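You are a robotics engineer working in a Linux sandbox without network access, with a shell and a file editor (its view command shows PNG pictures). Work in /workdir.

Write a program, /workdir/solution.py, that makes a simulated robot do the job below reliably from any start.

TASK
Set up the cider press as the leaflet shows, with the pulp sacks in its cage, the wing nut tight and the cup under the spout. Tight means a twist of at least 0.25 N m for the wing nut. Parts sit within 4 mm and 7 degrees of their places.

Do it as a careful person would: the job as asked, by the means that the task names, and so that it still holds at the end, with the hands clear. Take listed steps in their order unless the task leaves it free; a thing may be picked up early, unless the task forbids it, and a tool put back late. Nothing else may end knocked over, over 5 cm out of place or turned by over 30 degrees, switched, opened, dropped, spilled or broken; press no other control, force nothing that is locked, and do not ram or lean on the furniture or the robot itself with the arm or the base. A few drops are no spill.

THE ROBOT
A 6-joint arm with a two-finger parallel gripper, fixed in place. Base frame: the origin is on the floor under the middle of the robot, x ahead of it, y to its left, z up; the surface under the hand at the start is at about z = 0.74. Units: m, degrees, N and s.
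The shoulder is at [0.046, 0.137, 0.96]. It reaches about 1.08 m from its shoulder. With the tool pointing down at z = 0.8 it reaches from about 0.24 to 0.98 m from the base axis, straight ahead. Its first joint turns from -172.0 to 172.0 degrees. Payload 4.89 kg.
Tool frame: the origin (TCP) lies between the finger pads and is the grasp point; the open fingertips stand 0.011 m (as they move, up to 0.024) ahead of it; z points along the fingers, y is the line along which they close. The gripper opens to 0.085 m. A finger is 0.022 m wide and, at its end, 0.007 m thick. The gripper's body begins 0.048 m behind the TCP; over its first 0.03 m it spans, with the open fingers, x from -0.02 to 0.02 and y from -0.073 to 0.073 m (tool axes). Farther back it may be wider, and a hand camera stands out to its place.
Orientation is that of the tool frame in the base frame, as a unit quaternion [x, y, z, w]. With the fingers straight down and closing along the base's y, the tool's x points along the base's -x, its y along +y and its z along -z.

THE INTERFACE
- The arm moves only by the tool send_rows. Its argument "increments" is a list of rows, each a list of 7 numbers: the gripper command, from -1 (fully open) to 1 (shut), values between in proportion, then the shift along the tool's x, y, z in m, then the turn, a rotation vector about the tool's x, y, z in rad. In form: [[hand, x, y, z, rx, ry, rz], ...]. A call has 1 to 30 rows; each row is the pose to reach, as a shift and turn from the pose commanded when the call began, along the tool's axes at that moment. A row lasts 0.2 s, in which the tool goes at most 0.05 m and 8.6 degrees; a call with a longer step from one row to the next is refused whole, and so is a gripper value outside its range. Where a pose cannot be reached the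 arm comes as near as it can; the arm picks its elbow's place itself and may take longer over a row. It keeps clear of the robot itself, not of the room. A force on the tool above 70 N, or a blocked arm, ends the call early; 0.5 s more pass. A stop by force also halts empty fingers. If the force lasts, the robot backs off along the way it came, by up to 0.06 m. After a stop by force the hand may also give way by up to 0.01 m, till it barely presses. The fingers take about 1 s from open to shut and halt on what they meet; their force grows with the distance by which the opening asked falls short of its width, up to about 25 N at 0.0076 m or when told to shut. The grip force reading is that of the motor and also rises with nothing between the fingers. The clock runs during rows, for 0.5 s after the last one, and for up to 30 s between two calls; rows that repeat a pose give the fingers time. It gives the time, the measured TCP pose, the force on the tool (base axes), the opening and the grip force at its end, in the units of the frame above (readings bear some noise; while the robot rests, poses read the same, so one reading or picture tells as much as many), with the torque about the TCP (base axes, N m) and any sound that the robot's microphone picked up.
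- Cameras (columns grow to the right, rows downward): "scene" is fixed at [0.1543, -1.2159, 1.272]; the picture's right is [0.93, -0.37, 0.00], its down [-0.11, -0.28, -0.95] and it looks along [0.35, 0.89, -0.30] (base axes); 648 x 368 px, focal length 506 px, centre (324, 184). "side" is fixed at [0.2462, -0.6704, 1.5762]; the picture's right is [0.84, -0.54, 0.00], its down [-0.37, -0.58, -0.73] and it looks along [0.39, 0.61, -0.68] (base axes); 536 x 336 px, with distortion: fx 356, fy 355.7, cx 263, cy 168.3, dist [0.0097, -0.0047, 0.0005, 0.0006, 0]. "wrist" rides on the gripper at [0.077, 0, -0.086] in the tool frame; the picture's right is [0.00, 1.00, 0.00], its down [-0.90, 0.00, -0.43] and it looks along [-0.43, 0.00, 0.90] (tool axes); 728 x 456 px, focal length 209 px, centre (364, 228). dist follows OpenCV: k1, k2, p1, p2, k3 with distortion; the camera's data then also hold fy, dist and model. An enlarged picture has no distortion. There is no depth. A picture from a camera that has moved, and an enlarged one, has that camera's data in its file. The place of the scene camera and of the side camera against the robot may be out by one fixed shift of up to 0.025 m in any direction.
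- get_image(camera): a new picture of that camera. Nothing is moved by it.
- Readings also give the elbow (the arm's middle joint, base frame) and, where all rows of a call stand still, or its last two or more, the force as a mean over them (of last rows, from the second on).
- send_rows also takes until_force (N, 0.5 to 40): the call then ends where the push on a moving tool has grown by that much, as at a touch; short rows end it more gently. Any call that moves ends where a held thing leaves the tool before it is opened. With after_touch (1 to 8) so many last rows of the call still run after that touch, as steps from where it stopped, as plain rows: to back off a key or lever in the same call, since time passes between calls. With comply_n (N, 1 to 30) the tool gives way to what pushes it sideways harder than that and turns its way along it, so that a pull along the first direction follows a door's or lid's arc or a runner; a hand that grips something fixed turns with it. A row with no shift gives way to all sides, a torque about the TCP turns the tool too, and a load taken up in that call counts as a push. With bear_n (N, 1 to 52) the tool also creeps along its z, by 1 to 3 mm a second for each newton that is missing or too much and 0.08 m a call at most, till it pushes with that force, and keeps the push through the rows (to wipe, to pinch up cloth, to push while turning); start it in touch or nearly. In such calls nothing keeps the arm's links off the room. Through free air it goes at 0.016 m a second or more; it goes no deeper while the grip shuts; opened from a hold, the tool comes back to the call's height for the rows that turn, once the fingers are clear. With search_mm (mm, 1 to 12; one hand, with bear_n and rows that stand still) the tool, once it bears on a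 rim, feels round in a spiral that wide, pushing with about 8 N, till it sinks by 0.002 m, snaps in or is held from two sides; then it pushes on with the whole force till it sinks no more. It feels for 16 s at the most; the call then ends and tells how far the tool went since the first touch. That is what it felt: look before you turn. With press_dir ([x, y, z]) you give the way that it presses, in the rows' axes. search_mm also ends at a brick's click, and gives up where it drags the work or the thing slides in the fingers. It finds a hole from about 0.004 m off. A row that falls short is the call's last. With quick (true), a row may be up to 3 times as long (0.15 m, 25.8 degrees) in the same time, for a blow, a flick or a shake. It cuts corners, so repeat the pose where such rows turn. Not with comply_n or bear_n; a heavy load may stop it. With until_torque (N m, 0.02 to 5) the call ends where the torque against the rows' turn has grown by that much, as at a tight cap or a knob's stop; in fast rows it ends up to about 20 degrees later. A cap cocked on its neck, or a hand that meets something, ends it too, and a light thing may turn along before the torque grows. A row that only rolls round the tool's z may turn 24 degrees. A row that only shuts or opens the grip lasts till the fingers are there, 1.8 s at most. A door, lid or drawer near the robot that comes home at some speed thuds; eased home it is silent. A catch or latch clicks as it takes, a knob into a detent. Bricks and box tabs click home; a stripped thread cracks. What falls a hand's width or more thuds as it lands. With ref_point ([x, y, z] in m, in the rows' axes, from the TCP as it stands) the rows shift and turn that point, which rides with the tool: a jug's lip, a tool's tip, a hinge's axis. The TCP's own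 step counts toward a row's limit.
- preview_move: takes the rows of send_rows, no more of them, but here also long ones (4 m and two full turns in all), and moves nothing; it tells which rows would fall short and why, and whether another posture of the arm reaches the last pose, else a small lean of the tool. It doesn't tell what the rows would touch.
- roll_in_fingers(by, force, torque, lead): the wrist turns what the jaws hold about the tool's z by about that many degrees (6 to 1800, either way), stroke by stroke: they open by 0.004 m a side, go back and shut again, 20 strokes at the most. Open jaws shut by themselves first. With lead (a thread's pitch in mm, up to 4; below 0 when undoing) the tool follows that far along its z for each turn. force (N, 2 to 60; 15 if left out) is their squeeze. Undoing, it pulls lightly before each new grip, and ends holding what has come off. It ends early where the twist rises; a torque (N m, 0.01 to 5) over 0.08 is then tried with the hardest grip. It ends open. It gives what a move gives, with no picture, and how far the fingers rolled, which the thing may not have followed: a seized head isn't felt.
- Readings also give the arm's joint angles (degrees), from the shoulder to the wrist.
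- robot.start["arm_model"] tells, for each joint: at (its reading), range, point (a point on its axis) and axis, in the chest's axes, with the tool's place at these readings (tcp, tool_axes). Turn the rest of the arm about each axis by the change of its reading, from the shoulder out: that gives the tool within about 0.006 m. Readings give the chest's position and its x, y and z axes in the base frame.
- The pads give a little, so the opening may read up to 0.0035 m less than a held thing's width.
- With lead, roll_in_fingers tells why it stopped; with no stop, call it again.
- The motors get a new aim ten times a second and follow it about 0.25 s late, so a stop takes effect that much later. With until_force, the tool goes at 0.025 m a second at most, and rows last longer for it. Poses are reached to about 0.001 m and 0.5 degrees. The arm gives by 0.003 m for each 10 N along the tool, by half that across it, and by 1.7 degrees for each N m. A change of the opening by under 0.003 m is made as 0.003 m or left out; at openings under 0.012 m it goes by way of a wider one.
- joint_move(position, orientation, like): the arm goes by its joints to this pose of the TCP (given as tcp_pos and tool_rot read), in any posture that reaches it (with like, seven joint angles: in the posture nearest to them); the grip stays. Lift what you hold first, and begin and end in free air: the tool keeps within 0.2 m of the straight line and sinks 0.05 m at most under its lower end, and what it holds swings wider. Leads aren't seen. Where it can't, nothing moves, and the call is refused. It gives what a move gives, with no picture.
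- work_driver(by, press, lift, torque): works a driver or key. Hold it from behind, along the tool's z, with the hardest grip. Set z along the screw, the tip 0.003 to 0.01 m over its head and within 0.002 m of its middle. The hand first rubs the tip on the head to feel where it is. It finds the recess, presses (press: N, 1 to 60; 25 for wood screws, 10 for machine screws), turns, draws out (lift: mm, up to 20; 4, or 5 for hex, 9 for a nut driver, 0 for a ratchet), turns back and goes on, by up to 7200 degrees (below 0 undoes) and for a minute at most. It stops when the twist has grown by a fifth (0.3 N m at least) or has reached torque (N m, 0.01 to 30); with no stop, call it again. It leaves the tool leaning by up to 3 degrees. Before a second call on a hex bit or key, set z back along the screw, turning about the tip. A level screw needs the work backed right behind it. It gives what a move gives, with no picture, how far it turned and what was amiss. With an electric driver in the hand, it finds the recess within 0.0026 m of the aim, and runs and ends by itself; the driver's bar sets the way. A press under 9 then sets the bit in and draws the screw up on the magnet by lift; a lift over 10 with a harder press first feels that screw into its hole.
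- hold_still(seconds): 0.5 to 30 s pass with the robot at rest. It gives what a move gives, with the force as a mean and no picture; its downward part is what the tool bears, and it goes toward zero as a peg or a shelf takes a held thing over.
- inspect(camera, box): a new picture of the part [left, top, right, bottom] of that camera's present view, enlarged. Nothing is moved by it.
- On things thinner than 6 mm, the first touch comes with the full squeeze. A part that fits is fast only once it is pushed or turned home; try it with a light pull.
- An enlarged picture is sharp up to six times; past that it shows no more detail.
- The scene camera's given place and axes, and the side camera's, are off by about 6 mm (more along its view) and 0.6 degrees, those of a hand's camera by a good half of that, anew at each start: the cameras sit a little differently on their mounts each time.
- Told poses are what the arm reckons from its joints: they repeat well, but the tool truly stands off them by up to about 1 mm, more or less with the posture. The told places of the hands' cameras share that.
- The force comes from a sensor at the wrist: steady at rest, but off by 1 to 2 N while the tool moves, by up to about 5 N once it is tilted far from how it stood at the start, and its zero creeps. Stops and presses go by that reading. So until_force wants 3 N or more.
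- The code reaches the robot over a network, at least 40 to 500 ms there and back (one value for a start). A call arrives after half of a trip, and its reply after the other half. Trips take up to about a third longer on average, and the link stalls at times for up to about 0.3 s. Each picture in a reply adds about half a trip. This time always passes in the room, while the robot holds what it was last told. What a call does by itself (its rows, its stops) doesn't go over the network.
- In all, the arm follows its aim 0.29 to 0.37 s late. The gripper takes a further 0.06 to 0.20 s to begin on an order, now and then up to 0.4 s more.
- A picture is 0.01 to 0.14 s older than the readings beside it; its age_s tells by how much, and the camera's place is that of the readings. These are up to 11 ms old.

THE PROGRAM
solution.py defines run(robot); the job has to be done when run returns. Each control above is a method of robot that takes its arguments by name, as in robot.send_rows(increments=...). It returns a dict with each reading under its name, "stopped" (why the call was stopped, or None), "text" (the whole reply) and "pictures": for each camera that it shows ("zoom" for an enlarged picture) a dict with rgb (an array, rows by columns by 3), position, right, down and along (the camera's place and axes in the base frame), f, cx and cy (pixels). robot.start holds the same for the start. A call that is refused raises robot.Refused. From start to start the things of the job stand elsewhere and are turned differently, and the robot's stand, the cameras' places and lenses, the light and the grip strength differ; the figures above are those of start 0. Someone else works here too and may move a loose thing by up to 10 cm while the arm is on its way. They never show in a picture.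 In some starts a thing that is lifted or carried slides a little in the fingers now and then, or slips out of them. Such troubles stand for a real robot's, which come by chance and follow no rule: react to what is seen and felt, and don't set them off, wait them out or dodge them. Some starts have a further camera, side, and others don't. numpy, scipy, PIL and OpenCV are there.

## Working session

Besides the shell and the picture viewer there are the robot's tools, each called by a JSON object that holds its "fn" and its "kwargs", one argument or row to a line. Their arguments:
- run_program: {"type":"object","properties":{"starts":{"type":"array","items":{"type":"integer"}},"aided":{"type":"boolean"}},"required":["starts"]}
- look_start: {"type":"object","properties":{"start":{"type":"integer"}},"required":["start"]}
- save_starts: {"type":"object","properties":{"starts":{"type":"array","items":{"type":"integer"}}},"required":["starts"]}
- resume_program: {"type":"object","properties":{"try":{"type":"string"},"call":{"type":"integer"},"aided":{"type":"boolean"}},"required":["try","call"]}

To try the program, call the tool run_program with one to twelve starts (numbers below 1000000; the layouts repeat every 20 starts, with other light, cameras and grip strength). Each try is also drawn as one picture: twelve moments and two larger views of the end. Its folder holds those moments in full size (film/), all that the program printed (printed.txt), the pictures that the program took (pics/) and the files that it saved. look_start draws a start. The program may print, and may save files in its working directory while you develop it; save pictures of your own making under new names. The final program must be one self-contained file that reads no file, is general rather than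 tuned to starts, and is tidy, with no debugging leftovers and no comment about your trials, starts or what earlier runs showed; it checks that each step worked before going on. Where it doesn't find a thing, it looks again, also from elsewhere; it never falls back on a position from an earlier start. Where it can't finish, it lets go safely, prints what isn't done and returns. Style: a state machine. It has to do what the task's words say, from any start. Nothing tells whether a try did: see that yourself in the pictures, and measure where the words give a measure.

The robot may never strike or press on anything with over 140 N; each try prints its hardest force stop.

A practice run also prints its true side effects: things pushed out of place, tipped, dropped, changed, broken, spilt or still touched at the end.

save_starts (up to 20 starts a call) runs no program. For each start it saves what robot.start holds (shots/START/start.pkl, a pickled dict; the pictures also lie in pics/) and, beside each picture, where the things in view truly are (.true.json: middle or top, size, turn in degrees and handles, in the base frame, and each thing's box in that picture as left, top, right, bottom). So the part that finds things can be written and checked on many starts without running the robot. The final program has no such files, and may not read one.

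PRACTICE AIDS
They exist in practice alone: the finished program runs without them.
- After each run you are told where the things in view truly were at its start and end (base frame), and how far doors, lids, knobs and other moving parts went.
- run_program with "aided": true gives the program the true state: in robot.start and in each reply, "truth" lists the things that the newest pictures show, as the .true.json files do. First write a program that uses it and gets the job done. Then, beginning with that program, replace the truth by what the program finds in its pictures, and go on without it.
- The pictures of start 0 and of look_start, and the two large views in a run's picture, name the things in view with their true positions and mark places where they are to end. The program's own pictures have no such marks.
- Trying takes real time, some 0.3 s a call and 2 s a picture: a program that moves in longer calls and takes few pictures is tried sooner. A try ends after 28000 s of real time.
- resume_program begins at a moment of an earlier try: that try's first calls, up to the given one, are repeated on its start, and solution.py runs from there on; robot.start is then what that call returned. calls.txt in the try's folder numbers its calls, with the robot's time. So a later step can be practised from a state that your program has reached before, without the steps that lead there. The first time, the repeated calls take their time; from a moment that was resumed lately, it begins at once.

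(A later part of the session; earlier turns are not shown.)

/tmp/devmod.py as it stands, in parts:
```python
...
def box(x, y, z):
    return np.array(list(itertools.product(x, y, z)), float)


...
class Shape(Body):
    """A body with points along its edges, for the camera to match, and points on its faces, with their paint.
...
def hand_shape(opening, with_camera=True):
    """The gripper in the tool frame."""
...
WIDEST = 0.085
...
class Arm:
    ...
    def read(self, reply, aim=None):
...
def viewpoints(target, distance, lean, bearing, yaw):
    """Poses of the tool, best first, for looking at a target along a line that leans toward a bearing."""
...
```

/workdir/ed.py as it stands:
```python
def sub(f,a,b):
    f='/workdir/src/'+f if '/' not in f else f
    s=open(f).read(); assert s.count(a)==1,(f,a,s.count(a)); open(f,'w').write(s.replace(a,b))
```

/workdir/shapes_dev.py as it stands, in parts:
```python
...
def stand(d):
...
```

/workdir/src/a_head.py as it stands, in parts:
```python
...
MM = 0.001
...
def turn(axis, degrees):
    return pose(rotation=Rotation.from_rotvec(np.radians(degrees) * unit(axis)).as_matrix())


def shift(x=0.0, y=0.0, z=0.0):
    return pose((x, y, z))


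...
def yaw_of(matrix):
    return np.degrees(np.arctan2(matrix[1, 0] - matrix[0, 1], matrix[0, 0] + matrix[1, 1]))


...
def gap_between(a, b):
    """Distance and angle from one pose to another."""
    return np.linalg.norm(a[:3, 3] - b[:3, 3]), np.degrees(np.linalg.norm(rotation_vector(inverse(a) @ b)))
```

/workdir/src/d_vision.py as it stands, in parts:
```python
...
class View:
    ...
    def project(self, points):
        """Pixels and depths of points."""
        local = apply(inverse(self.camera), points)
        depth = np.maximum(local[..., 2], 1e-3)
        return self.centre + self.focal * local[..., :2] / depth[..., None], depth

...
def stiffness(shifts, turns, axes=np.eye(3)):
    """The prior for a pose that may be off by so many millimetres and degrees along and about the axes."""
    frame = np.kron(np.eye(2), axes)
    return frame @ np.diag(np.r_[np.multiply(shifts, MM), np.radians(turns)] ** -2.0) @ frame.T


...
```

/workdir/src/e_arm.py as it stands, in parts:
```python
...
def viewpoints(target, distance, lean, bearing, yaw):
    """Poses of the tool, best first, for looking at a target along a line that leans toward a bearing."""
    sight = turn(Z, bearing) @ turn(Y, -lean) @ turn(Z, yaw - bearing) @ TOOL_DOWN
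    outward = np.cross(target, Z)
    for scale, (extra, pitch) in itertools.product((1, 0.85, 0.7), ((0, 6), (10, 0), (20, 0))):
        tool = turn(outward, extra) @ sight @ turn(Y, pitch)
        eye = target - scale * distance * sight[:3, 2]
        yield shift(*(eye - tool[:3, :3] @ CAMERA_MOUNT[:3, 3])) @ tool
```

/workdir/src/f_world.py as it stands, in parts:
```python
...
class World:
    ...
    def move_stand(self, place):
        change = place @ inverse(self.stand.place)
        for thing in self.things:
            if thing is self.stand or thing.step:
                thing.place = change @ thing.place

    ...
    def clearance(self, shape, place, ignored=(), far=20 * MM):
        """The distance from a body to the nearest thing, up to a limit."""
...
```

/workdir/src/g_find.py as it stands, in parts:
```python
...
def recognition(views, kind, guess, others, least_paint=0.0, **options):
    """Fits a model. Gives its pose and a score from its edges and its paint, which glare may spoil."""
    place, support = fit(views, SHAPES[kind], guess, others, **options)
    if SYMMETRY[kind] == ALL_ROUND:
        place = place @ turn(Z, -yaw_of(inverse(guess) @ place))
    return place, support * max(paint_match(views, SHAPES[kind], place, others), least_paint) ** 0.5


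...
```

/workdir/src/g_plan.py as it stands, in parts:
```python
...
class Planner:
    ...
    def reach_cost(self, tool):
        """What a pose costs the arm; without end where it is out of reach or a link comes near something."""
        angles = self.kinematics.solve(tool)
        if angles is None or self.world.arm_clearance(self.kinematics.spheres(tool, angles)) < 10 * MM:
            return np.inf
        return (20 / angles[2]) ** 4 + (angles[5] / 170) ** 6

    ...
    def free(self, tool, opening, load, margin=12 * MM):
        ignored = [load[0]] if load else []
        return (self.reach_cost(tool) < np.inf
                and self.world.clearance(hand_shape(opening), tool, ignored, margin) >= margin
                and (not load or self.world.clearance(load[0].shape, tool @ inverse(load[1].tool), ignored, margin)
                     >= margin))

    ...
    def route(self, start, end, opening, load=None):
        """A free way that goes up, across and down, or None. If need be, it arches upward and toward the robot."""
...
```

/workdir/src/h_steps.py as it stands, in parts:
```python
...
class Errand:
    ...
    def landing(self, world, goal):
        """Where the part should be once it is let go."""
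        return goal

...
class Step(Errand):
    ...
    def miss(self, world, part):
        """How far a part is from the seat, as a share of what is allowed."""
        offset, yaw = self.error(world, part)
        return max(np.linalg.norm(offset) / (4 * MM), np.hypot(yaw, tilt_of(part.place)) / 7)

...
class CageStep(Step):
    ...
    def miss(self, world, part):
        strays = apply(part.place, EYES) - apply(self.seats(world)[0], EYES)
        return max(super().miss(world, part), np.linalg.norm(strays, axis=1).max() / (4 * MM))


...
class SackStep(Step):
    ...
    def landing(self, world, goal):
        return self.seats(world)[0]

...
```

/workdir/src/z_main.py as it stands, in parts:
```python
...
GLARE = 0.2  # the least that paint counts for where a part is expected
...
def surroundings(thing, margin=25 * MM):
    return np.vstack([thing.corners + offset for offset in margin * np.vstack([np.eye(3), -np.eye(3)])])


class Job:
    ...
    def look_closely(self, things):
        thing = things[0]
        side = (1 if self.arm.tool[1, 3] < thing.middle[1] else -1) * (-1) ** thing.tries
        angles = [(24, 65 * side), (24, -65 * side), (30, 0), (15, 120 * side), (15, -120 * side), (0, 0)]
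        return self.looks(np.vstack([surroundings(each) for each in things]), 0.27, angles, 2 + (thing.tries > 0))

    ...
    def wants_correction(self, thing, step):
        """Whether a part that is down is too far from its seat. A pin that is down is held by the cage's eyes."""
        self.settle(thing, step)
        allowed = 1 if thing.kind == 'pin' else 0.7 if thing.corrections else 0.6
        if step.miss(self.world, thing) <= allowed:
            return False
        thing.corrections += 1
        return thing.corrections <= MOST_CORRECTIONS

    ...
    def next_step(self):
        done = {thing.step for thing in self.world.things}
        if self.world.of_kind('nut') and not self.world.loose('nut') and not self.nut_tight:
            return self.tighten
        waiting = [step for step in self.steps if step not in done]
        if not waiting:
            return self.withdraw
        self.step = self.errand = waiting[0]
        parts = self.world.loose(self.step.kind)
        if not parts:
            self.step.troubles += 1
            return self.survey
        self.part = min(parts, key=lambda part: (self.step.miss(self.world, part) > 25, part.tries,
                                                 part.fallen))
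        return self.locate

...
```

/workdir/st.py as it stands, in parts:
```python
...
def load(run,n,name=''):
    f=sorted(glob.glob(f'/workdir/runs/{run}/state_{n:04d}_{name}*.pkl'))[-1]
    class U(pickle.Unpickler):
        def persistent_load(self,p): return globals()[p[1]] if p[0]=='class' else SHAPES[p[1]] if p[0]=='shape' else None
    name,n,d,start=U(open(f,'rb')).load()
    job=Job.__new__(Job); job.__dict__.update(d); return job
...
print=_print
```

```bash
cd /workdir && cat st.py; cat dev/log.py dev/common.py; ls runs/034_start72 | tail -30; tail -40 runs/034_start72/log.txt | cut -c1-250
```

```text
"""load a saved state offline: job=load('023_start45',438)"""
import glob,subprocess,sys,os
_src="".join(open(f).read() for f in sorted(glob.glob("/workdir/src/[a-y]_*.py"))+["/workdir/src/z_main.py","/workdir/dev/common.py","/workdir/dev/log.py"]).replace("open('log.txt', 'w')","open('/dev/null','w')")
exec(compile(_src,"devsrc","exec"))
def load(run,n,name=''):
    f=sorted(glob.glob(f'/workdir/runs/{run}/state_{n:04d}_{name}*.pkl'))[-1]
    class U(pickle.Unpickler):
        def persistent_load(self,p): return globals()[p[1]] if p[0]=='class' else SHAPES[p[1]] if p[0]=='shape' else None
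    name,n,d,start=U(open(f,'rb')).load()
    job=Job.__new__(Job); job.__dict__.update(d); return job
import re
from PIL import Image
def pic_map(run):
    calls=[(int(l.split()[0]),l.split()[3]) for l in open(f'/workdir/runs/{run}/calls.txt')]
    ns=[n for n,name in calls if name in('get_image','inspect')]
    fs=sorted([f for f in glob.glob(f'/workdir/runs/{run}/pics/*.png') if not os.path.basename(f).startswith('000')],key=lambda f:int(os.path.basename(f).split('_')[0]))
    assert len(ns)==len(fs),(len(ns),len(fs))
    return dict(zip(ns,fs))
def view_of(f,mount,opening=WIDEST):
    d=json.load(open(f[:-4]+'.json')); d=d.get('camera',d) if isinstance(d.get('camera',d),dict) else d
    d['rgb']=np.array(Image.open(f).convert('RGB')); return View(d,opening,mount)
def views_before(run,n,count,mount):
    m=pic_map(run); return [view_of(m[k],mount) for k in sorted(m) if k<=n][-count:] if 0 else [view_of(m[k],mount) for k in [k for k in sorted(m) if k<=n][-count:]]
print=_print
def nearest_truth(robot,kind,middle):
    tr=[x for x in robot.last if TNAMES.get(x['name'])==kind]
    return min(tr,key=lambda x:np.linalg.norm(x['centre']-middle)) if tr else None
def vs_truth(robot,thing):
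    x=nearest_truth(robot,thing.kind,thing.middle)
    return f"| truth d{(thing.middle-x['centre'])/MM} yaw {wrapped(yaw_of(thing.place)-x['yaw']-90,360/SYMMETRY[thing.kind]):.0f} tilt {tilt_of(thing.place):.0f}/{x['tilt']}" if x else ''
_recognition=recognition
LAST=[]
def recognition(views,kind,place,others,*a,**o):
    r=_recognition(views,kind,place,others,*a,**o); LAST.append((views,kind,r)); del LAST[:-2]
    return r
def snap(name,views,kind,place):
    cv2.imwrite(name,np.hstack([overlay(v,[(SHAPES[kind],place,(0,255,0))]) for v in views]))
class Dev(Job):
    STOP=None
    def confirm(self,thing,views,*a,**o):
        before=thing.place; ok=super().confirm(thing,views,*a,**o); place,sc=LAST[-1][2]
        log(f'>  fit#{self.robot.n} {thing.kind} x{len(views)} {sc:.2f} {"" if ok else "NO "}moved {(apply(place,thing.shape.middle)-apply(before,thing.shape.middle))/MM} {gap_between(before,place)[1]:.0f}deg',vs_truth(self.robot,thing))
        snap(f'fit_{self.robot.n:04d}_{len(views)}.jpg',views,thing.kind,place)
        return ok
    def renew(self,sweeps):
        old=list(self.world.things); super().renew(sweeps)
        self.robot.last=self.robot.last+self.robot.truth
        log('>  found',' '.join(f"{t.kind}{np.round(t.middle/MM).astype(int).tolist()}/{tilt_of(t.place):.0f}" for t in self.world.things if t not in old))
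        for i,s in enumerate(sweeps): cv2.imwrite(f'scan_{self.robot.n:04d}_{i}.jpg',np.hstack([overlay(v,[(t.shape,t.place,(0,255,0)) for t in self.world.things if t.kind not in BULKY]) for v in s.views]))
    def holds(self):
        before=self.grasp.tool; r=super().holds(); m=self.part.shape.middle; view=LAST[0][0][0]; txt=''
        for g,sc in r:
            txt+=f" {sc:.2f} {(apply(inverse(g.tool),m)-apply(inverse(before),m))/MM} {np.degrees(rotation_vector(inverse(g.tool)@before)).round()}"
        self.part.place=view.tool@inverse(before)
        log(f'>  hold#{self.robot.n}{txt} gap {self.arm.opening/MM:.1f} prior',vs_truth(self.robot,self.part))
        cv2.imwrite(f'hold_{self.robot.n:04d}.jpg',overlay(view,[(self.part.shape,view.tool@inverse(g.tool),c) for (g,_),c in zip(r,((0,255,0),(255,0,255)))]))
        return r
    def settle(self,thing,step):
        before=thing.place; super().settle(thing,step)
        log(f'>  settle {thing.kind} {LAST[-1][2][1]:.2f} error {step.error(self.world,thing)[0]/MM} {step.error(self.world,thing)[1]:.0f}',vs_truth(self.robot,thing))
        x=nearest_truth(self.robot,thing.kind,thing.middle); st=nearest_truth(self.robot,'stand',thing.middle) or ([x for x in self.robot.truth if 'stand' in x['name']]+[None])[0]
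        if x and st:
            S=shift(*st['centre'][:2],.74)@turn(Z,st['yaw']+90)@shift(.0325); seat=S@step.seat
            log(f">> {step.name}: miss {step.miss(self.world,thing):.2f} TRUE {(apply(inverse(S),x['centre'])/MM-apply(step.seat,thing.shape.middle)/MM).round(1)} yaw {0 if thing.kind in ROUND else wrapped(x['yaw']+90-yaw_of(seat),360/step.turns):.0f} tilt {x['tilt']} t{self.robot.t:.0f}")
    def stand_in_place(self):
        global fit
        f=fit; keep=[]
        fit=lambda *a,**k:(keep.append(f(*a,**k)),keep[-1])[1]
        try: ok=super().stand_in_place()
        finally: fit=f
        log(f'>  stand {keep[0][1]:.2f}/{keep[1][1]:.2f} {rel(self.world.stand.place,keep[1][0])}')
        return ok
    def lower(self,tool):
        h=super().lower(tool); log(f'>  lower#{self.robot.n} {h/MM:.1f} F{self.arm.force}'); return h
    def survey(self):
        st=[x for x in self.robot.truth if 'stand' in x['name']]
        log('>  mount',rel(CAMERA_MOUNT,self.arm.mount),st and (apply(self.world.stand.place,(-.0325,0,0))-(*st[0]['centre'][:2],.74))/MM)
        return super().survey()
    def take(self):
        log(f'>  grasp lean {lean_of(self.part.place@self.grasp.tool):.0f}/{lean_of(self.goal@self.grasp.tool):.0f} at {self.grasp.tool[:3,3]/MM} {type(self.errand).__name__}')
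        return super().take()
    def attempt(self,state):
        log(f'== {state.__name__} {self.step.name} #{self.robot.n} t{self.robot.t:.0f}')
        if state.__name__ not in ('next_step','plan','take','set_down','report','check','slide','release'): save_state(self,state.__name__)
        if self.STOP==(state.__name__,self.step.kind): return None
        return super().attempt(state)
    def run(self,state=None):
        state=state or self.find_stand
        while state: state=self.attempt(state)
_print=print
def print(*a): log('>>!',*a); _print(*a)
def run(robot):
    job,state=load_state(Dev,Proxy(robot)) if RESUME else (Dev(Proxy(robot)),None)
    try: job.run(state)
    except Exception:
        log(traceback.format_exc()); print(job.step.name, traceback.format_exc()[-300:])


# ---- development only ----
import time, json, pickle, traceback
np.set_printoptions(precision=1, suppress=True, linewidth=200)
LOG = open('log.txt', 'w')
def log(*a):
    LOG.write(' '.join(map(str,a))+'\n'); LOG.flush()
TNAMES={'apple pulp sack':'sack','cage pin':'pin','cider cup':'cup','cider press stand':'stand','drain disc':'disc','half moon plank':'plank','high eyed cage half':'high half','low eyed cage half':'low half','pressing block':'block','spindle sleeve':'sleeve','thrust plate':'plate','wing nut':'nut'}
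class Proxy:
    def __init__(self, robot):
        self._r=robot; self.start=robot.start; self.Refused=robot.Refused; self.n=0; self.truth=list(robot.start.get('truth') or []); self.last=[]; self.t=0
    def __getattr__(self, name):
        f=getattr(self._r,name)
        def call(**k):
            self.n+=1
            r=f(**k)
            if r.get('truth'): self.last=r['truth']
            if name=='preview_move' and 'every row is in reach' not in r['text']: log(f">  preview#{self.n} of {len(k['increments'])}:",r['text'][:400].replace('\n',' | '))
            if 'tcp_pos' in r:
                self.t=r['t']
                o={a:b for a,b in k.items() if a!='increments'}
                extra=' '.join(l for l in r['text'].split('\n') if not any(l.startswith(p) for p in ('t:','tcp_pos','tool_rot','force','wrist_torque','finger_gap','gripper_force','joint','elbow','chest','truth')))
                log(f"  #{self.n} t{r['t']:.0f} {name[:4]}{len(k.get('increments',[]))} {o or ''} p{np.array(r['tcp_pos'])/MM} F{np.array(r['force'])} T{np.round(r['wrist_torque'],2).tolist()} gap{r['finger_gap']/MM:.1f} g{r['gripper_force']:.0f} {r['stopped'] or ''} {extra[:300]}")
            return r
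        return call
def truth_guesses(x):
    n=TNAMES[x['name']]; s=SHAPES[n]; t=x['tilt']; out=[]
    if n=='sack' and t>45:
        Rs=[turn(Z,yaw)@b for b in (turn(Y,-90),turn(Y,90)) for yaw in range(0,180,15)]
    else:
        Rs=[turn(turn(Z,a)[:3,0],t if t>=3 else 0)@turn(Z,x['yaw']+90) for a in ([0] if t<3 else range(0,360,30))]
    return n,[shift(*(np.array(x['centre'])-apply(R,s.middle)))@R for R in Rs]
def overlay(view,items):
    im=view.rgb[:,:,::-1].copy()
    for shape,place,col in items:
        i=shape.outline(apply(inverse(place),view.camera[:3,3]))
        px,_=view.project(apply(place,shape.points[i]))
        for p in px:
            if view.contains(p): cv2.circle(im,tuple((p+.5).astype(int).tolist()),1,col,-1)
    return im
def rel(a,b):
    """b relative to a, printed"""
    d=inverse(a)@b
    return f"{d[:3,3]/MM} {np.degrees(rotation_vector(d))}"

import io, base64, zlib
RESUME=None
class _P(pickle.Pickler):
    def persistent_id(self,o):
        if isinstance(o,type) and globals().get(o.__name__) is o and o.__module__==Thing.__module__: return ('class',o.__name__)
        if isinstance(o,Shape): return ('shape',[k for k,v in SHAPES.items() if v is o][0])
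        if isinstance(o,Proxy): return ('robot',)
        if isinstance(o,View): return ('view',)
def save_state(job,name):
    d=dict(job.__dict__); d['views']=[]
    d={k:v for k,v in d.items() if not callable(v)}
    st=job.robot.start; w=st['pictures']['wrist']
    _P(open(f'state_{job.robot.n:04d}_{name}.pkl','wb')).dump((name,job.robot.n,d,{'pictures':{'wrist':dict(f=w['f'],cx=w['cx'],cy=w['cy'],rgb=np.zeros(w['rgb'].shape[:2]+(0,)))},'truth':job.robot.truth}))
def load_state(cls,robot):
    class U(pickle.Unpickler):
        def persistent_load(self,p):
            return globals()[p[1]] if p[0]=='class' else SHAPES[p[1]] if p[0]=='shape' else robot if p[0]=='robot' else None
    blob=RESUME[min(RESUME,key=lambda k:abs(k[0]-robot.start['t'])+100*np.linalg.norm(np.subtract(k[1:],np.array(robot.start['tcp_pos']))))]
    name,n,d,start=U(io.BytesIO(zlib.decompress(base64.b64decode(blob)))).load(); robot.t=robot.start['t']
    [setattr(t,"corrections",getattr(t,"corrections",0)) for t in d["world"].things]
    robot.start=start; robot.truth=start['truth']; robot.n=n
    job=cls.__new__(cls); job.__dict__.update(d)
    return job,getattr(job,name)
state_1326_carry.pkl
state_1337_recheck_stand.pkl
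state_1344_locate.pkl
state_1360_carry.pkl
state_1374_locate.pkl
state_1378_recheck_stand.pkl
state_1378_recover.pkl
state_1384_locate.pkl
state_1387_recheck_stand.pkl
state_1387_recover.pkl
state_1393_locate.pkl
state_1396_recheck_stand.pkl
state_1396_recover.pkl
state_1402_locate.pkl
state_1405_recheck_stand.pkl
state_1405_recover.pkl
state_1411_locate.pkl
state_1414_recheck_stand.pkl
state_1414_recover.pkl
state_1420_locate.pkl
state_1423_recheck_stand.pkl
state_1423_recover.pkl
state_1429_locate.pkl
state_1432_recheck_stand.pkl
state_1432_recover.pkl
state_1438_locate.pkl
state_1441_recheck_stand.pkl
state_1441_recover.pkl
state_1447_locate.pkl
state_1450_give_up.pkl
  #1410 t2546 send16  p[ 636.2  224.1 1096.6] F[-1.5 -3.1 -3.1] T[0.23, -0.26, 0.11] gap84.8 g0  
== next_step cup #1411 t2546
== locate cup #1411 t2546
  #1413 t2550 send9  p[486.6 106.7 967.1] F[-0.6 -1.4 -0.1] T[0.2, -0.09, 0.1] gap84.8 g0  
>>! cup: there is no free viewpoint
== recover cup #1414 t2550
== recheck_stand cup #1414 t2550
  #1416 t2553 send9  p[ 635.5  -22.3 1096.5] F[0.  0.  1.4] T[-0.16, -0.01, -0.01] gap84.8 g0  
  #1419 t2558 send16  p[ 635.8  223.9 1096.4] F[-0.9 -2.1 -3. ] T[0.13, -0.18, 0.07] gap84.8 g0  
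== next_step cup #1420 t2558
== locate cup #1420 t2558
  #1422 t2561 send9  p[486.4 106.5 966.4] F[ 0.  -0.5  0.1] T[0.09, 0.01, 0.06] gap84.8 g0  
>>! cup: there is no free viewpoint
== recover cup #1423 t2561
== recheck_stand cup #1423 t2561
  #1425 t2564 send9  p[ 635.7  -23.6 1096.4] F[-0.3 -0.2  1.2] T[-0.11, -0.04, -0.03] gap84.8 g0  
  #1428 t2569 send16  p[ 636.   223.5 1096.5] F[-1.4 -2.1 -2.5] T[0.17, -0.23, 0.09] gap84.8 g0  
== next_step cup #1429 t2569
== locate cup #1429 t2569
  #1431 t2572 send9  p[486.7 107.  966.9] F[ 0.1 -0.9  0.3] T[0.15, 0.01, 0.09] gap84.8 g0  
>>! cup: there is no free viewpoint
== recover cup #1432 t2572
== recheck_stand cup #1432 t2572
  #1434 t2576 send9  p[ 636.1  -22.7 1096.3] F[0.4 0.1 1.5] T[-0.17, 0.04, 0.02] gap84.8 g0  
  #1437 t2580 send16  p[ 636.1  224.  1096.4] F[-1.3 -2.4 -3. ] T[0.17, -0.2, 0.09] gap84.8 g0  
== next_step cup #1438 t2580
== locate cup #1438 t2580
  #1440 t2584 send9  p[486.7 106.6 966.8] F[ 0.3 -0.9  0.4] T[0.15, 0.07, 0.09] gap84.8 g0  
>>! cup: there is no free viewpoint
== recover cup #1441 t2584
== recheck_stand cup #1441 t2584
  #1443 t2587 send9  p[ 635.5  -22.3 1096.4] F[-0.4 -0.2  0.7] T[-0.07, -0.07, -0.02] gap84.8 g0  
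  #1446 t2592 send16  p[ 636.   224.3 1096.7] F[-1.  -2.3 -2.6] T[0.18, -0.18, 0.08] gap84.8 g0  
== next_step cup #1447 t2592
== locate cup #1447 t2592
  #1449 t2595 send9  p[486.6 106.3 967.6] F[-0.1 -1.1  0.1] T[0.17, 0.0, 0.09] gap84.8 g0  
>>! cup: there is no free viewpoint
== give_up cup #1450 t2595
== report cup #1450 t2595
>>! Not done: the cup is not in place
```

```bash
cd /workdir && export OMP_NUM_THREADS=1 && cat > t20.py <<'E'
exec(open('st.py').read())
job=load('034_start72',1374,'locate')
w=job.world;P=job.planner
print(w.stand.place[:3,3],yaw_of(w.stand.place),job.part.middle,job.arm.opening)
pts=surroundings(job.part); c=(pts.min(0)+pts.max(0))/2
for ang in [(24,65),(24,-65),(30,0),(15,120),(15,-120),(0,0),(35,90),(35,-90),(35,45),(35,-45),(24,35),(24,-35)]:
    out=[]
    for tool in viewpoints(c,0.27,*ang,0):
        rc=P.reach_cost(tool); cl=w.clearance(hand_shape(job.arm.opening),tool,[],0.05)
        r=P.route(job.arm.aim,tool,job.arm.opening) is not None if rc<np.inf and cl>=.03 else '-'
        out.append(f"{'R' if rc<np.inf else 'x'}{cl/MM:.0f}{r}")
    print(ang,out, np.round(tool[:3,3],3))
E
timeout 300 python3 -u t20.py; grep -n -A30 '== locate cup #1374' runs/034_start72/log.txt | cut -c1-200
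```

```text
[0.6 0.1 0.7] -3.171795715560176 [0.5 0.1 0.8] 0.057
(24, 65) ['R15-', 'R21-', 'R17-', 'R3-', 'R3-', 'R7-', 'R-6-', 'R-3-', 'R-3-'] [0.6 0.1 0.9]
(24, -65) ['R18-', 'R28-', 'R27-', 'R4-', 'R2-', 'R7-', 'R-5-', 'R-3-', 'R-3-'] [0.6 0.1 0.9]
(30, 0) ['R50True', 'R50True', 'R50True', 'R36True', 'R41True', 'R47True', 'R20-', 'R12-', 'R17-'] [0.5 0.1 0.9]
(15, 120) ['R-3-', 'R-6-', 'R-3-', 'R-8-', 'R-6-', 'R-6-', 'x-18-', 'R-18-', 'R-13-'] [0.6 0.1 0.9]
(15, -120) ['R-5-', 'R-5-', 'R-3-', 'R-6-', 'R-6-', 'R-7-', 'R-18-', 'R-18-', 'R-11-'] [0.6 0.1 0.9]
(0, 0) ['R2-', 'R3-', 'R4-', 'R-5-', 'R-9-', 'R-3-', 'R-24-', 'R-8-', 'R-6-'] [0.6 0.1 0.9]
(35, 90) ['R3-', 'R14-', 'R8-', 'R-3-', 'R-3-', 'R-3-', 'R-8-', 'R-6-', 'R-6-'] [0.6 0.1 0.9]
(35, -90) ['R9-', 'R18-', 'R17-', 'R-2-', 'R-3-', 'R-3-', 'R-7-', 'R-6-', 'R-7-'] [0.6 0.2 0.9]
(35, 45) ['R43True', 'R50True', 'R50True', 'R29-', 'R28-', 'R42True', 'R15-', 'R6-', 'R11-'] [0.6 0.1 0.9]
(35, -45) ['R46True', 'R50True', 'R50True', 'R30True', 'R32True', 'R46True', 'R17-', 'R7-', 'R9-'] [0.6 0.2 0.9]
(24, 35) ['R31True', 'R44True', 'R41True', 'R19-', 'R16-', 'R25-', 'R9-', 'R-0-', 'R-3-'] [0.6 0.1 0.9]
(24, -35) ['R32True', 'R45True', 'R39True', 'R20-', 'R19-', 'R31True', 'R8-', 'R-2-', 'R-1-'] [0.6 0.1 0.9]
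1328:== locate cup #1374 t2501
1329-  #1376 t2502 send2  p[514.  106.4 896. ] F[ 0.1 -0.7 -0.4] T[0.1, 0.0, 0.01] gap84.8 g0  
1330-  #1377 t2504 send3  p[486.6 106.3 967.2] F[-0.6 -0.9 -1.1] T[0.13, -0.14, 0.05] gap84.8 g0  
1331->>! cup: there is no free viewpoint
1332-== recover cup #1378 t2504
1333-== recheck_stand cup #1378 t2504
1334-  #1380 t2507 send9  p[ 636.   -22.3 1096.1] F[-0.4 -0.4  1.1] T[-0.07, -0.06, -0.02] gap84.8 g0  
1335-  #1383 t2512 send16  p[ 635.7  224.  1096. ] F[-1.1 -1.9 -2.7] T[0.14, -0.19, 0.07] gap84.8 g0  
1336-== next_step cup #1384 t2512
1337-== locate cup #1384 t2512
1338-  #1386 t2515 send9  p[486.5 106.9 966.7] F[ 0.2 -1.3 -0.6] T[0.19, 0.01, 0.1] gap84.8 g0  
1339->>! cup: there is no free viewpoint
1340-== recover cup #1387 t2515
1341-== recheck_stand cup #1387 t2515
1342-  #1389 t2519 send9  p[ 636.1  -22.6 1096.1] F[ 0.4 -0.7  1.1] T[-0.03, 0.04, 0.03] gap84.8 g0  
1343-  #1392 t2524 send16  p[ 636.1  224.  1096. ] F[-0.5 -1.9 -2.6] T[0.13, -0.11, 0.04] gap84.8 g0  
1344-== next_step cup #1393 t2524
1345-== locate cup #1393 t2524
1346-  #1395 t2527 send9  p[486.9 106.2 967. ] F[-0.5 -0.7 -0.5] T[0.11, -0.1, 0.08] gap84.8 g0  
1347->>! cup: there is no free viewpoint
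1348-== recover cup #1396 t2527
1349-== recheck_stand cup #1396 t2527
1350-  #1398 t2530 send9  p[ 635.9  -22.5 1096.2] F[-0.3 -0.4  1.2] T[-0.09, -0.04, -0.01] gap84.8 g0  
1351-  #1401 t2535 send16  p[ 635.9  223.2 1096.6] F[-1.3 -2.  -3.2] T[0.12, -0.22, 0.09] gap84.8 g0  
1352-== next_step cup #1402 t2535
1353-== locate cup #1402 t2535
1354-  #1404 t2538 send9  p[486.7 106.3 966.7] F[-0.5 -0.7 -0.4] T[0.11, -0.09, 0.07] gap84.8 g0  
1355->>! cup: there is no free viewpoint
1356-== recover cup #1405 t2538
1357-== recheck_stand cup #1405 t2538
1358-  #1407 t2542 send9  p[ 635.5  -23.1 1096.6] F[-0.2  0.3  1. ] T[-0.15, -0.05, -0.04] gap84.8 g0  
```

```bash
cd /workdir && export OMP_NUM_THREADS=1 && python3 - <<'E'
from ed import sub
sub('e_arm.py',"itertools.product((1, 0.85, 0.7), ((0, 6), (10, 0), (20, 0)))","itertools.product((1, 0.85, 1.2, 0.7, 1.45), ((0, 6), (10, 0), (20, 0)))")
sub('z_main.py',"angles = [(24, 65 * side), (24, -65 * side), (30, 0), (15, 120 * side), (15, -120 * side), (0, 0)]",
"angles = [(24, 65 * side), (24, -65 * side), (30, 0), (35, 45), (35, -45), (15, 120), (15, -120), (0, 0)]")
E
ls shots/0; python3 -c "
import json,glob
for s in range(20):
    for f in sorted(glob.glob(f'shots/{s}/**/*.true.json',recursive=True)):
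        d=json.load(open(f)); d=d if isinstance(d,list) else d.get('things',d)
        st=[x for x in d if 'stand' in x['name']]
        if st: print(s,st[0]['centre'] if 'centre' in st[0] else st[0],st[0].get('yaw')); break
"
```

```text
pics
start.pkl
0 [0.661, 0.045, 0.863] -91.0
1 [0.75, 0.145, 0.863] -90.0
2 [0.611, 0.053, 0.863] -90.0
3 [0.6, 0.145, 0.863] -90.0
4 [0.65, 0.095, 0.863] -90.0
5 [0.6, 0.095, 0.863] -90.0
6 [0.62, 0.152, 0.863] -90.0
7 [0.65, 0.045, 0.863] -90.0
8 [0.602, -0.001, 0.863] -89.0
9 [0.65, 0.095, 0.863] -90.0
10 [0.711, 0.001, 0.863] -91.0
11 [0.6, 0.145, 0.863] -90.0
12 [0.614, 0.101, 0.863] -93.0
13 [0.75, -0.005, 0.863] -90.0
14 [0.7, 0.145, 0.863] -90.0
15 [0.7, 0.145, 0.863] -90.0
16 [0.7, -0.005, 0.863] -90.0
17 [0.602, 0.046, 0.863] -88.0
18 [0.7, -0.005, 0.863] -90.0
19 [0.627, 0.001, 0.863] -90.0
```

```bash
cd /workdir && export OMP_NUM_THREADS=1 && cat > t21.py <<'E'
exec(open('st.py').read())
job=load('034_start72',1374,'locate')
w=job.world;P=job.planner
base=w.stand.place.copy()
for x,y in [(0.63,0.145),(0.63,0),(0.78,0.145),(0.78,-0.005),(0.68,0.07)]:
  for yaw in (-4,4):
    new=shift(x,y,base[2,3])@turn(Z,yaw); job.part.step=job.step
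    w.move_stand(new)
    row=[]
    for th in [t for t in w.things if t.kind in('cup','nut','plate','pin')]:
        pts=surroundings(th); c=(pts.min(0)+pts.max(0))/2; s=''
        for ang in [(24,65),(24,-65),(30,0),(35,45),(35,-45),(15,120),(15,-120),(0,0)]:
            k=next((i for i,tool in enumerate(viewpoints(c,0.27,*ang,0)) if P.free(tool,WIDEST,None,30*MM)),None)
            s+='-' if k is None else str(k//3)
        row.append(th.kind+':'+s)
    print(x,y,yaw,row)
E
timeout 500 python3 -u t21.py
```

```text
0.63 0.145 -4 ['plate:00000000', 'pin:00000000', 'pin:00000000', 'nut:00000000', 'cup:22000442']
0.63 0.145 4 ['plate:00000000', 'pin:00000000', 'pin:00000000', 'nut:00000000', 'cup:02000442']
0.63 0 -4 ['plate:00000000', 'pin:00000000', 'pin:00000000', 'nut:00000000', 'cup:22000442']
0.63 0 4 ['plate:00000000', 'pin:00000000', 'pin:00000000', 'nut:00000000', 'cup:22000442']
0.78 0.145 -4 ['plate:00000010', 'pin:00000010', 'pin:00000000', 'nut:00000130', 'cup:22000442']
0.78 0.145 4 ['plate:00000010', 'pin:00000010', 'pin:00000000', 'nut:00000130', 'cup:02000442']
0.78 -0.005 -4 ['plate:00000000', 'pin:00000000', 'pin:00000000', 'nut:00000110', 'cup:22000442']
0.78 -0.005 4 ['plate:00000000', 'pin:00000000', 'pin:00000000', 'nut:00000110', 'cup:22000442']
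0.68 0.07 -4 ['plate:00000000', 'pin:00000000', 'pin:00000000', 'nut:00000000', 'cup:22000442']
0.68 0.07 4 ['plate:00000000', 'pin:00000000', 'pin:00000000', 'nut:00000000', 'cup:22000442']
```

```bash
cd /workdir && python3 - <<'E'
from ed import sub
sub('z_main.py',"allowed = 1 if thing.kind == 'pin'","allowed = 2 if thing.kind == 'pin'")
E
awk 'length>120{print FILENAME":"FNR": "$0}' src/*.py
```

```text
src/c_hand.py:23:             pieces += [np.array(camera), np.vstack([box((70,), (-6, 6), (-105, -114)), box((36,), (-6, 6), (-119, -128))])]
src/c_hand.py:29:                       np.vstack([box((-19.5, 19.5), (y + 2, y + 13), (tip - 45,)), box((-19.5, 19.5), (6, 20), (-80,))]),
src/c_models.py:95:     'cloth': Shape([(np.vstack([box((165, 400), (10, 320), (0,)), box((205, 400), (10, 320), (90,))]), None)], pitch=50),
src/e_arm.py:108:         """The poses as rows, with turns that run on past half a circle instead of starting again from the other side."""
src/g_find.py:138:             along = view.project(centres[:, None] + points + MM * tangents)[0] - view.project(centres[:, None] + points)[0]
src/g_find.py:235: SEARCH_ORDER = ('disc', 'plate', 'high half', 'low half', 'plank', 'sack', 'nut', 'cup', 'block', 'pin', 'sleeve', 'peg')
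src/g_plan.py:163:                 count = int(max(gap_between(start, upright)[0] / 0.04, (abs(angle) + gap_between(start, upright)[1]) / 7))
src/z_main.py:60:             below = self.origin, self.errand.landing(self.world, self.goal), shift(z=self.world.table - place[2, 3]) @ place
src/z_main.py:203:         fits = (recognition([view], part.kind, expected, (), GLARE, reaches=reaches, prior=stiffness(shifts, turns, axes))
```

```bash
cd /workdir && python3 - <<'E'
from ed import sub
sub('c_hand.py',"""            pieces += [np.array(camera), np.vstack([box((70,), (-6, 6), (-105, -114)), box((36,), (-6, 6), (-119, -128))])]
""","""            bracket = np.vstack([box((70,), (-6, 6), (-105, -114)), box((36,), (-6, 6), (-119, -128))])
            pieces += [np.array(camera), bracket]
""")
sub('c_hand.py',"""                      np.vstack([box((-19.5, 19.5), (y + 2, y + 13), (tip - 45,)), box((-19.5, 19.5), (6, 20), (-80,))]),
""","""                      np.vstack([box((-19.5, 19.5), (y + 2, y + 13), (tip - 45,)),
                                 box((-19.5, 19.5), (6, 20), (-80,))]),
""")
sub('c_models.py',"""    'cloth': Shape([(np.vstack([box((165, 400), (10, 320), (0,)), box((205, 400), (10, 320), (90,))]), None)], pitch=50),
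""","""    'cloth': Shape([(np.vstack([box((165, 400), (10, 320), (0,)), box((205, 400), (10, 320), (90,))]), None)],
                   pitch=50),
""")
sub('e_arm.py','''"""The poses as rows, with turns that run on past half a circle instead of starting again from the other side."""''',
 '''"""The poses as rows, with turns that run on past half a circle without a jump to the other side."""''')
sub('g_find.py',"""            along = view.project(centres[:, None] + points + MM * tangents)[0] - view.project(centres[:, None] + points)[0]
""","""            spots = centres[:, None] + points
            along = view.project(spots + MM * tangents)[0] - view.project(spots)[0]
""")
sub('g_find.py',"""SEARCH_ORDER = ('disc', 'plate', 'high half', 'low half', 'plank', 'sack', 'nut', 'cup', 'block', 'pin', 'sleeve', 'peg')
""","""SEARCH_ORDER = ('disc', 'plate', 'high half', 'low half', 'plank', 'sack', 'nut', 'cup', 'block', 'pin', 'sleeve',
                'peg')
""")
sub('g_plan.py',"""                count = int(max(gap_between(start, upright)[0] / 0.04, (abs(angle) + gap_between(start, upright)[1]) / 7))
""","""                distance, swing = gap_between(start, upright)
                count = int(max(distance / 0.04, (abs(angle) + swing) / 7))
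""")
sub('z_main.py',"""            below = self.origin, self.errand.landing(self.world, self.goal), shift(z=self.world.table - place[2, 3]) @ place
            self.part.place = next(spot for spot in below if np.hypot(*(spot - place)[:2, 3]) < 0.03)
""","""            on_table = shift(z=self.world.table - place[2, 3]) @ place
            spots = self.origin, self.errand.landing(self.world, self.goal), on_table
            self.part.place = next(spot for spot in spots if np.hypot(*(spot - place)[:2, 3]) < 0.03)
""")
sub('z_main.py',"""        fits = (recognition([view], part.kind, expected, (), GLARE, reaches=reaches, prior=stiffness(shifts, turns, axes))
                for reaches, shifts, turns in (((3, 2, 1), (0.8, 0.5, 0.8), (2, 1.5, 3)),
                                               ((10, 6, 3, 2, 1), (8, 0.7, 8), (2, 10, 4))))
""","""        close = {'reaches': (3, 2, 1), 'prior': stiffness((0.8, 0.5, 0.8), (2, 1.5, 3), axes)}
        anywhere = {'reaches': (10, 6, 3, 2, 1), 'prior': stiffness((8, 0.7, 8), (2, 10, 4), axes)}
        fits = (recognition([view], part.kind, expected, (), GLARE, **options) for options in (close, anywhere))
""")
sub('z_main.py',"""        self.part = min(parts, key=lambda part: (self.step.miss(self.world, part) > 25, part.tries,
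                                                 part.fallen))
""","""        self.part = min(parts, key=lambda part: (self.step.miss(self.world, part) > 25, part.tries, part.fallen))
""")
E
awk 'length>120{print FILENAME":"FNR": "$0}' src/*.py; sh b.sh; cp -r src src_bak_035
```

```text
(no output)
```

{"fn": "run_program", "kwargs": {
  "starts": [80,83,86,94],
  "aided": true
}}

```text
start 80: the program ran to its end; ended at 2014 s after 974 calls; force stops 0; side effects: none; picture: runs/035_start80/film.png
truly, at the start (base frame, m): cider press stand middle [0.661, 0.045, 0.863], turned -91.0 degrees; drain disc middle [0.755, -0.161, 0.764], turned -90.0 degrees; spindle sleeve middle [0.707, 0.276, 0.794], turned 112.0 degrees; low eyed cage half middle [0.754, 0.404, 0.802], turned -87.0 degrees; high eyed cage half middle [0.637, 0.398, 0.802], turned -87.0 degrees; cage pin middle [0.794, 0.224, 0.798], turned -87.0 degrees; apple pulp sack middle [0.448, 0.426, 0.78], turned 3.0 degrees; half moon plank middle [0.613, -0.162, 0.767], turned -90.0 degrees; pressing block middle [0.534, -0.162, 0.765], turned 0.0 degrees; cage pin middle [0.744, 0.221, 0.798], turned -87.0 degrees; apple pulp sack middle [0.435, 0.212, 0.763], turned -65.0 degrees; half moon plank middle [0.613, -0.328, 0.767], turned -90.0 degrees; pressing block middle [0.486, -0.294, 0.76], turned -36.0 degrees; thrust plate middle [0.772, -0.427, 0.759], turned -54.0 degrees; cider cup middle [0.633, 0.236, 0.776], turned 19.0 degrees; wing nut middle [0.68, -0.381, 0.768], turned 91.0 degrees
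truly, at the end (base frame, m): cider press stand middle [0.661, 0.045, 0.863], turned -91.0 degrees; drain disc middle [0.693, 0.044, 0.842], turned -69.0 degrees; spindle sleeve middle [0.693, 0.045, 0.896], turned 71.0 degrees; low eyed cage half middle [0.726, 0.044, 0.88], turned -92.0 degrees; high eyed cage half middle [0.659, 0.044, 0.88], turned 89.0 degrees; cage pin middle [0.694, 0.131, 0.898], turned -175.0 degrees; apple pulp sack middle [0.731, 0.043, 0.873], turned -93.0 degrees; half moon plank middle [0.723, 0.043, 0.923], turned -91.0 degrees; pressing block middle [0.692, 0.071, 0.935], turned 89.0 degrees; cage pin middle [0.691, -0.043, 0.898], turned 1.0 degrees; apple pulp sack middle [0.655, 0.043, 0.873], turned 89.0 degrees; half moon plank middle [0.659, 0.045, 0.923], turned 88.0 degrees; pressing block middle [0.693, 0.018, 0.935], turned 89.0 degrees; thrust plate middle [0.693, 0.043, 0.959], turned -27.0 degrees; cider cup middle [0.563, 0.048, 0.781], turned -12.0 degrees; wing nut middle [0.693, 0.044, 0.986], turned 81.0 degrees
near pulp sack: the part has been moved
The press is set up.

start 83: the program ran to its end; ended at 1543 s after 827 calls; force stops 0; side effects: none; picture: runs/035_start83/film.png
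truly, at the start (base frame, m): cider press stand middle [0.6, 0.145, 0.863], turned -90.0 degrees; drain disc middle [0.705, -0.06, 0.764], turned -90.0 degrees; spindle sleeve middle [0.677, 0.451, 0.794], turned 23.0 degrees; low eyed cage half middle [0.762, 0.541, 0.8], turned 178.0 degrees; high eyed cage half middle [0.602, 0.49, 0.802], turned -90.0 degrees; cage pin middle [0.749, 0.308, 0.798], turned -90.0 degrees; apple pulp sack middle [0.47, 0.554, 0.787], turned 57.0 degrees; half moon plank middle [0.564, -0.062, 0.767], turned -90.0 degrees; pressing block middle [0.484, -0.062, 0.765], turned 0.0 degrees; cage pin middle [0.699, 0.308, 0.798], turned -90.0 degrees; apple pulp sack middle [0.476, 0.321, 0.787], turned -80.0 degrees; half moon plank middle [0.552, -0.27, 0.767], turned 69.0 degrees; pressing block middle [0.424, -0.134, 0.753], turned 18.0 degrees; thrust plate middle [0.73, -0.23, 0.763], turned -90.0 degrees; cider cup middle [0.575, 0.31, 0.776], turned -90.0 degrees; wing nut middle [0.638, -0.274, 0.768], turned -85.0 degrees
truly, at the end (base frame, m): cider press stand middle [0.6, 0.145, 0.863], turned -90.0 degrees; drain disc middle [0.633, 0.146, 0.842], turned -84.0 degrees; spindle sleeve middle [0.633, 0.146, 0.896], turned 1.0 degrees; low eyed cage half middle [0.666, 0.145, 0.88], turned -91.0 degrees; high eyed cage half middle [0.597, 0.144, 0.88], turned 90.0 degrees; cage pin middle [0.631, 0.057, 0.898], turned 0.0 degrees; apple pulp sack middle [0.596, 0.147, 0.873], turned 86.0 degrees; half moon plank middle [0.6, 0.145, 0.923], turned 90.0 degrees; pressing block middle [0.631, 0.172, 0.935], turned 91.0 degrees; cage pin middle [0.631, 0.231, 0.898], turned 180.0 degrees; apple pulp sack middle [0.672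, 0.146, 0.873], turned -86.0 degrees; half moon plank middle [0.664, 0.146, 0.923], turned -89.0 degrees; pressing block middle [0.632, 0.119, 0.935], turned 90.0 degrees; thrust plate middle [0.632, 0.146, 0.959], turned -60.0 degrees; cider cup middle [0.503, 0.144, 0.781], turned -89.0 degrees; wing nut middle [0.632, 0.145, 0.986], turned -95.0 degrees
The press is set up.

start 86: the program ran to its end; ended at 1488 s after 770 calls; force stops 0; side effects: none; picture: runs/035_start86/film.png
truly, at the start (base frame, m): cider press stand middle [0.62, 0.153, 0.863], turned -90.0 degrees; drain disc middle [0.705, -0.06, 0.764], turned -90.0 degrees; spindle sleeve middle [0.481, 0.392, 0.794], turned 177.0 degrees; low eyed cage half middle [0.719, 0.49, 0.802], turned -90.0 degrees; high eyed cage half middle [0.602, 0.49, 0.802], turned -90.0 degrees; cage pin middle [0.749, 0.308, 0.798], turned -90.0 degrees; apple pulp sack middle [0.405, 0.522, 0.775], turned -93.0 degrees; half moon plank middle [0.564, -0.062, 0.767], turned -90.0 degrees; pressing block middle [0.484, -0.062, 0.765], turned 0.0 degrees; cage pin middle [0.699, 0.308, 0.798], turned -90.0 degrees; apple pulp sack middle [0.473, 0.317, 0.787], turned -30.0 degrees; half moon plank middle [0.564, -0.228, 0.767], turned -90.0 degrees; pressing block middle [0.386, -0.179, 0.753], turned -100.0 degrees; thrust plate middle [0.738, -0.316, 0.761], turned -100.0 degrees; cider cup middle [0.586, 0.327, 0.776], turned 59.0 degrees; wing nut middle [0.64, -0.23, 0.768], turned -90.0 degrees
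truly, at the end (base frame, m): cider press stand middle [0.62, 0.153, 0.863], turned -90.0 degrees; drain disc middle [0.651, 0.153, 0.842], turned -88.0 degrees; spindle sleeve middle [0.651, 0.153, 0.896], turned 157.0 degrees; low eyed cage half middle [0.687, 0.154, 0.88], turned -89.0 degrees; high eyed cage half middle [0.619, 0.152, 0.88], turned 91.0 degrees; cage pin middle [0.651, 0.239, 0.898], turned -178.0 degrees; apple pulp sack middle [0.613, 0.151, 0.873], turned 90.0 degrees; half moon plank middle [0.621, 0.152, 0.923], turned 91.0 degrees; pressing block middle [0.653, 0.18, 0.935], turned 90.0 degrees; cage pin middle [0.654, 0.067, 0.898], turned 0.0 degrees; apple pulp sack middle [0.689, 0.153, 0.873], turned -90.0 degrees; half moon plank middle [0.685, 0.154, 0.923], turned -89.0 degrees; pressing block middle [0.653, 0.127, 0.935], turned -89.0 degrees; thrust plate middle [0.652, 0.153, 0.959], turned -69.0 degrees; cider cup middle [0.523, 0.15, 0.781], turned 32.0 degrees; wing nut middle [0.652, 0.153, 0.986], turned -93.0 degrees
high-eyed cage half: the part has been moved
The press is set up.

start 94: the program ran to its end; ended at 1874 s after 881 calls; force stops 0; side effects: none; picture: runs/035_start94/film.png
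truly, at the start (base frame, m): cider press stand middle [0.7, 0.145, 0.863], turned -90.0 degrees; drain disc middle [0.791, -0.053, 0.764], turned -173.0 degrees; spindle sleeve middle [0.812, 0.35, 0.794], turned 65.0 degrees; low eyed cage half middle [0.821, 0.528, 0.802], turned 75.0 degrees; high eyed cage half middle [0.673, 0.547, 0.802], turned -93.0 degrees; cage pin middle [0.851, 0.297, 0.798], turned -89.0 degrees; apple pulp sack middle [0.517, 0.501, 0.775], turned -87.0 degrees; half moon plank middle [0.664, -0.062, 0.767], turned -90.0 degrees; pressing block middle [0.584, -0.062, 0.765], turned 0.0 degrees; cage pin middle [0.801, 0.296, 0.798], turned -89.0 degrees; apple pulp sack middle [0.537, 0.33, 0.783], turned -124.0 degrees; half moon plank middle [0.653, -0.28, 0.767], turned 67.0 degrees; pressing block middle [0.54, -0.227, 0.753], turned 179.0 degrees; thrust plate middle [0.831, -0.183, 0.763], turned 176.0 degrees; cider cup middle [0.75, 0.357, 0.776], turned 14.0 degrees; wing nut middle [0.74, -0.23, 0.768], turned -90.0 degrees
truly, at the end (base frame, m): cider press stand middle [0.7, 0.145, 0.863], turned -90.0 degrees; drain disc middle [0.731, 0.145, 0.842], turned -138.0 degrees; spindle sleeve middle [0.731, 0.145, 0.896], turned 60.0 degrees; low eyed cage half middle [0.766, 0.145, 0.88], turned -90.0 degrees; high eyed cage half middle [0.697, 0.144, 0.88], turned 90.0 degrees; cage pin middle [0.731, 0.058, 0.898], turned 1.0 degrees; apple pulp sack middle [0.769, 0.146, 0.873], turned -88.0 degrees; half moon plank middle [0.699, 0.145, 0.923], turned 90.0 degrees; pressing block middle [0.731, 0.119, 0.935], turned 89.0 degrees; cage pin middle [0.731, 0.232, 0.898], turned 178.0 degrees; apple pulp sack middle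 [0.694, 0.143, 0.873], turned 88.0 degrees; half moon plank middle [0.764, 0.145, 0.923], turned -90.0 degrees; pressing block middle [0.731, 0.172, 0.935], turned -90.0 degrees; thrust plate middle [0.731, 0.146, 0.959], turned -158.0 degrees; cider cup middle [0.602, 0.145, 0.781], turned 73.0 degrees; wing nut middle [0.732, 0.145, 0.986], turned -96.0 degrees
low-eyed cage half: the part has slipped out of the fingers
near plank: the part has slipped out of the fingers
The press is set up.
```

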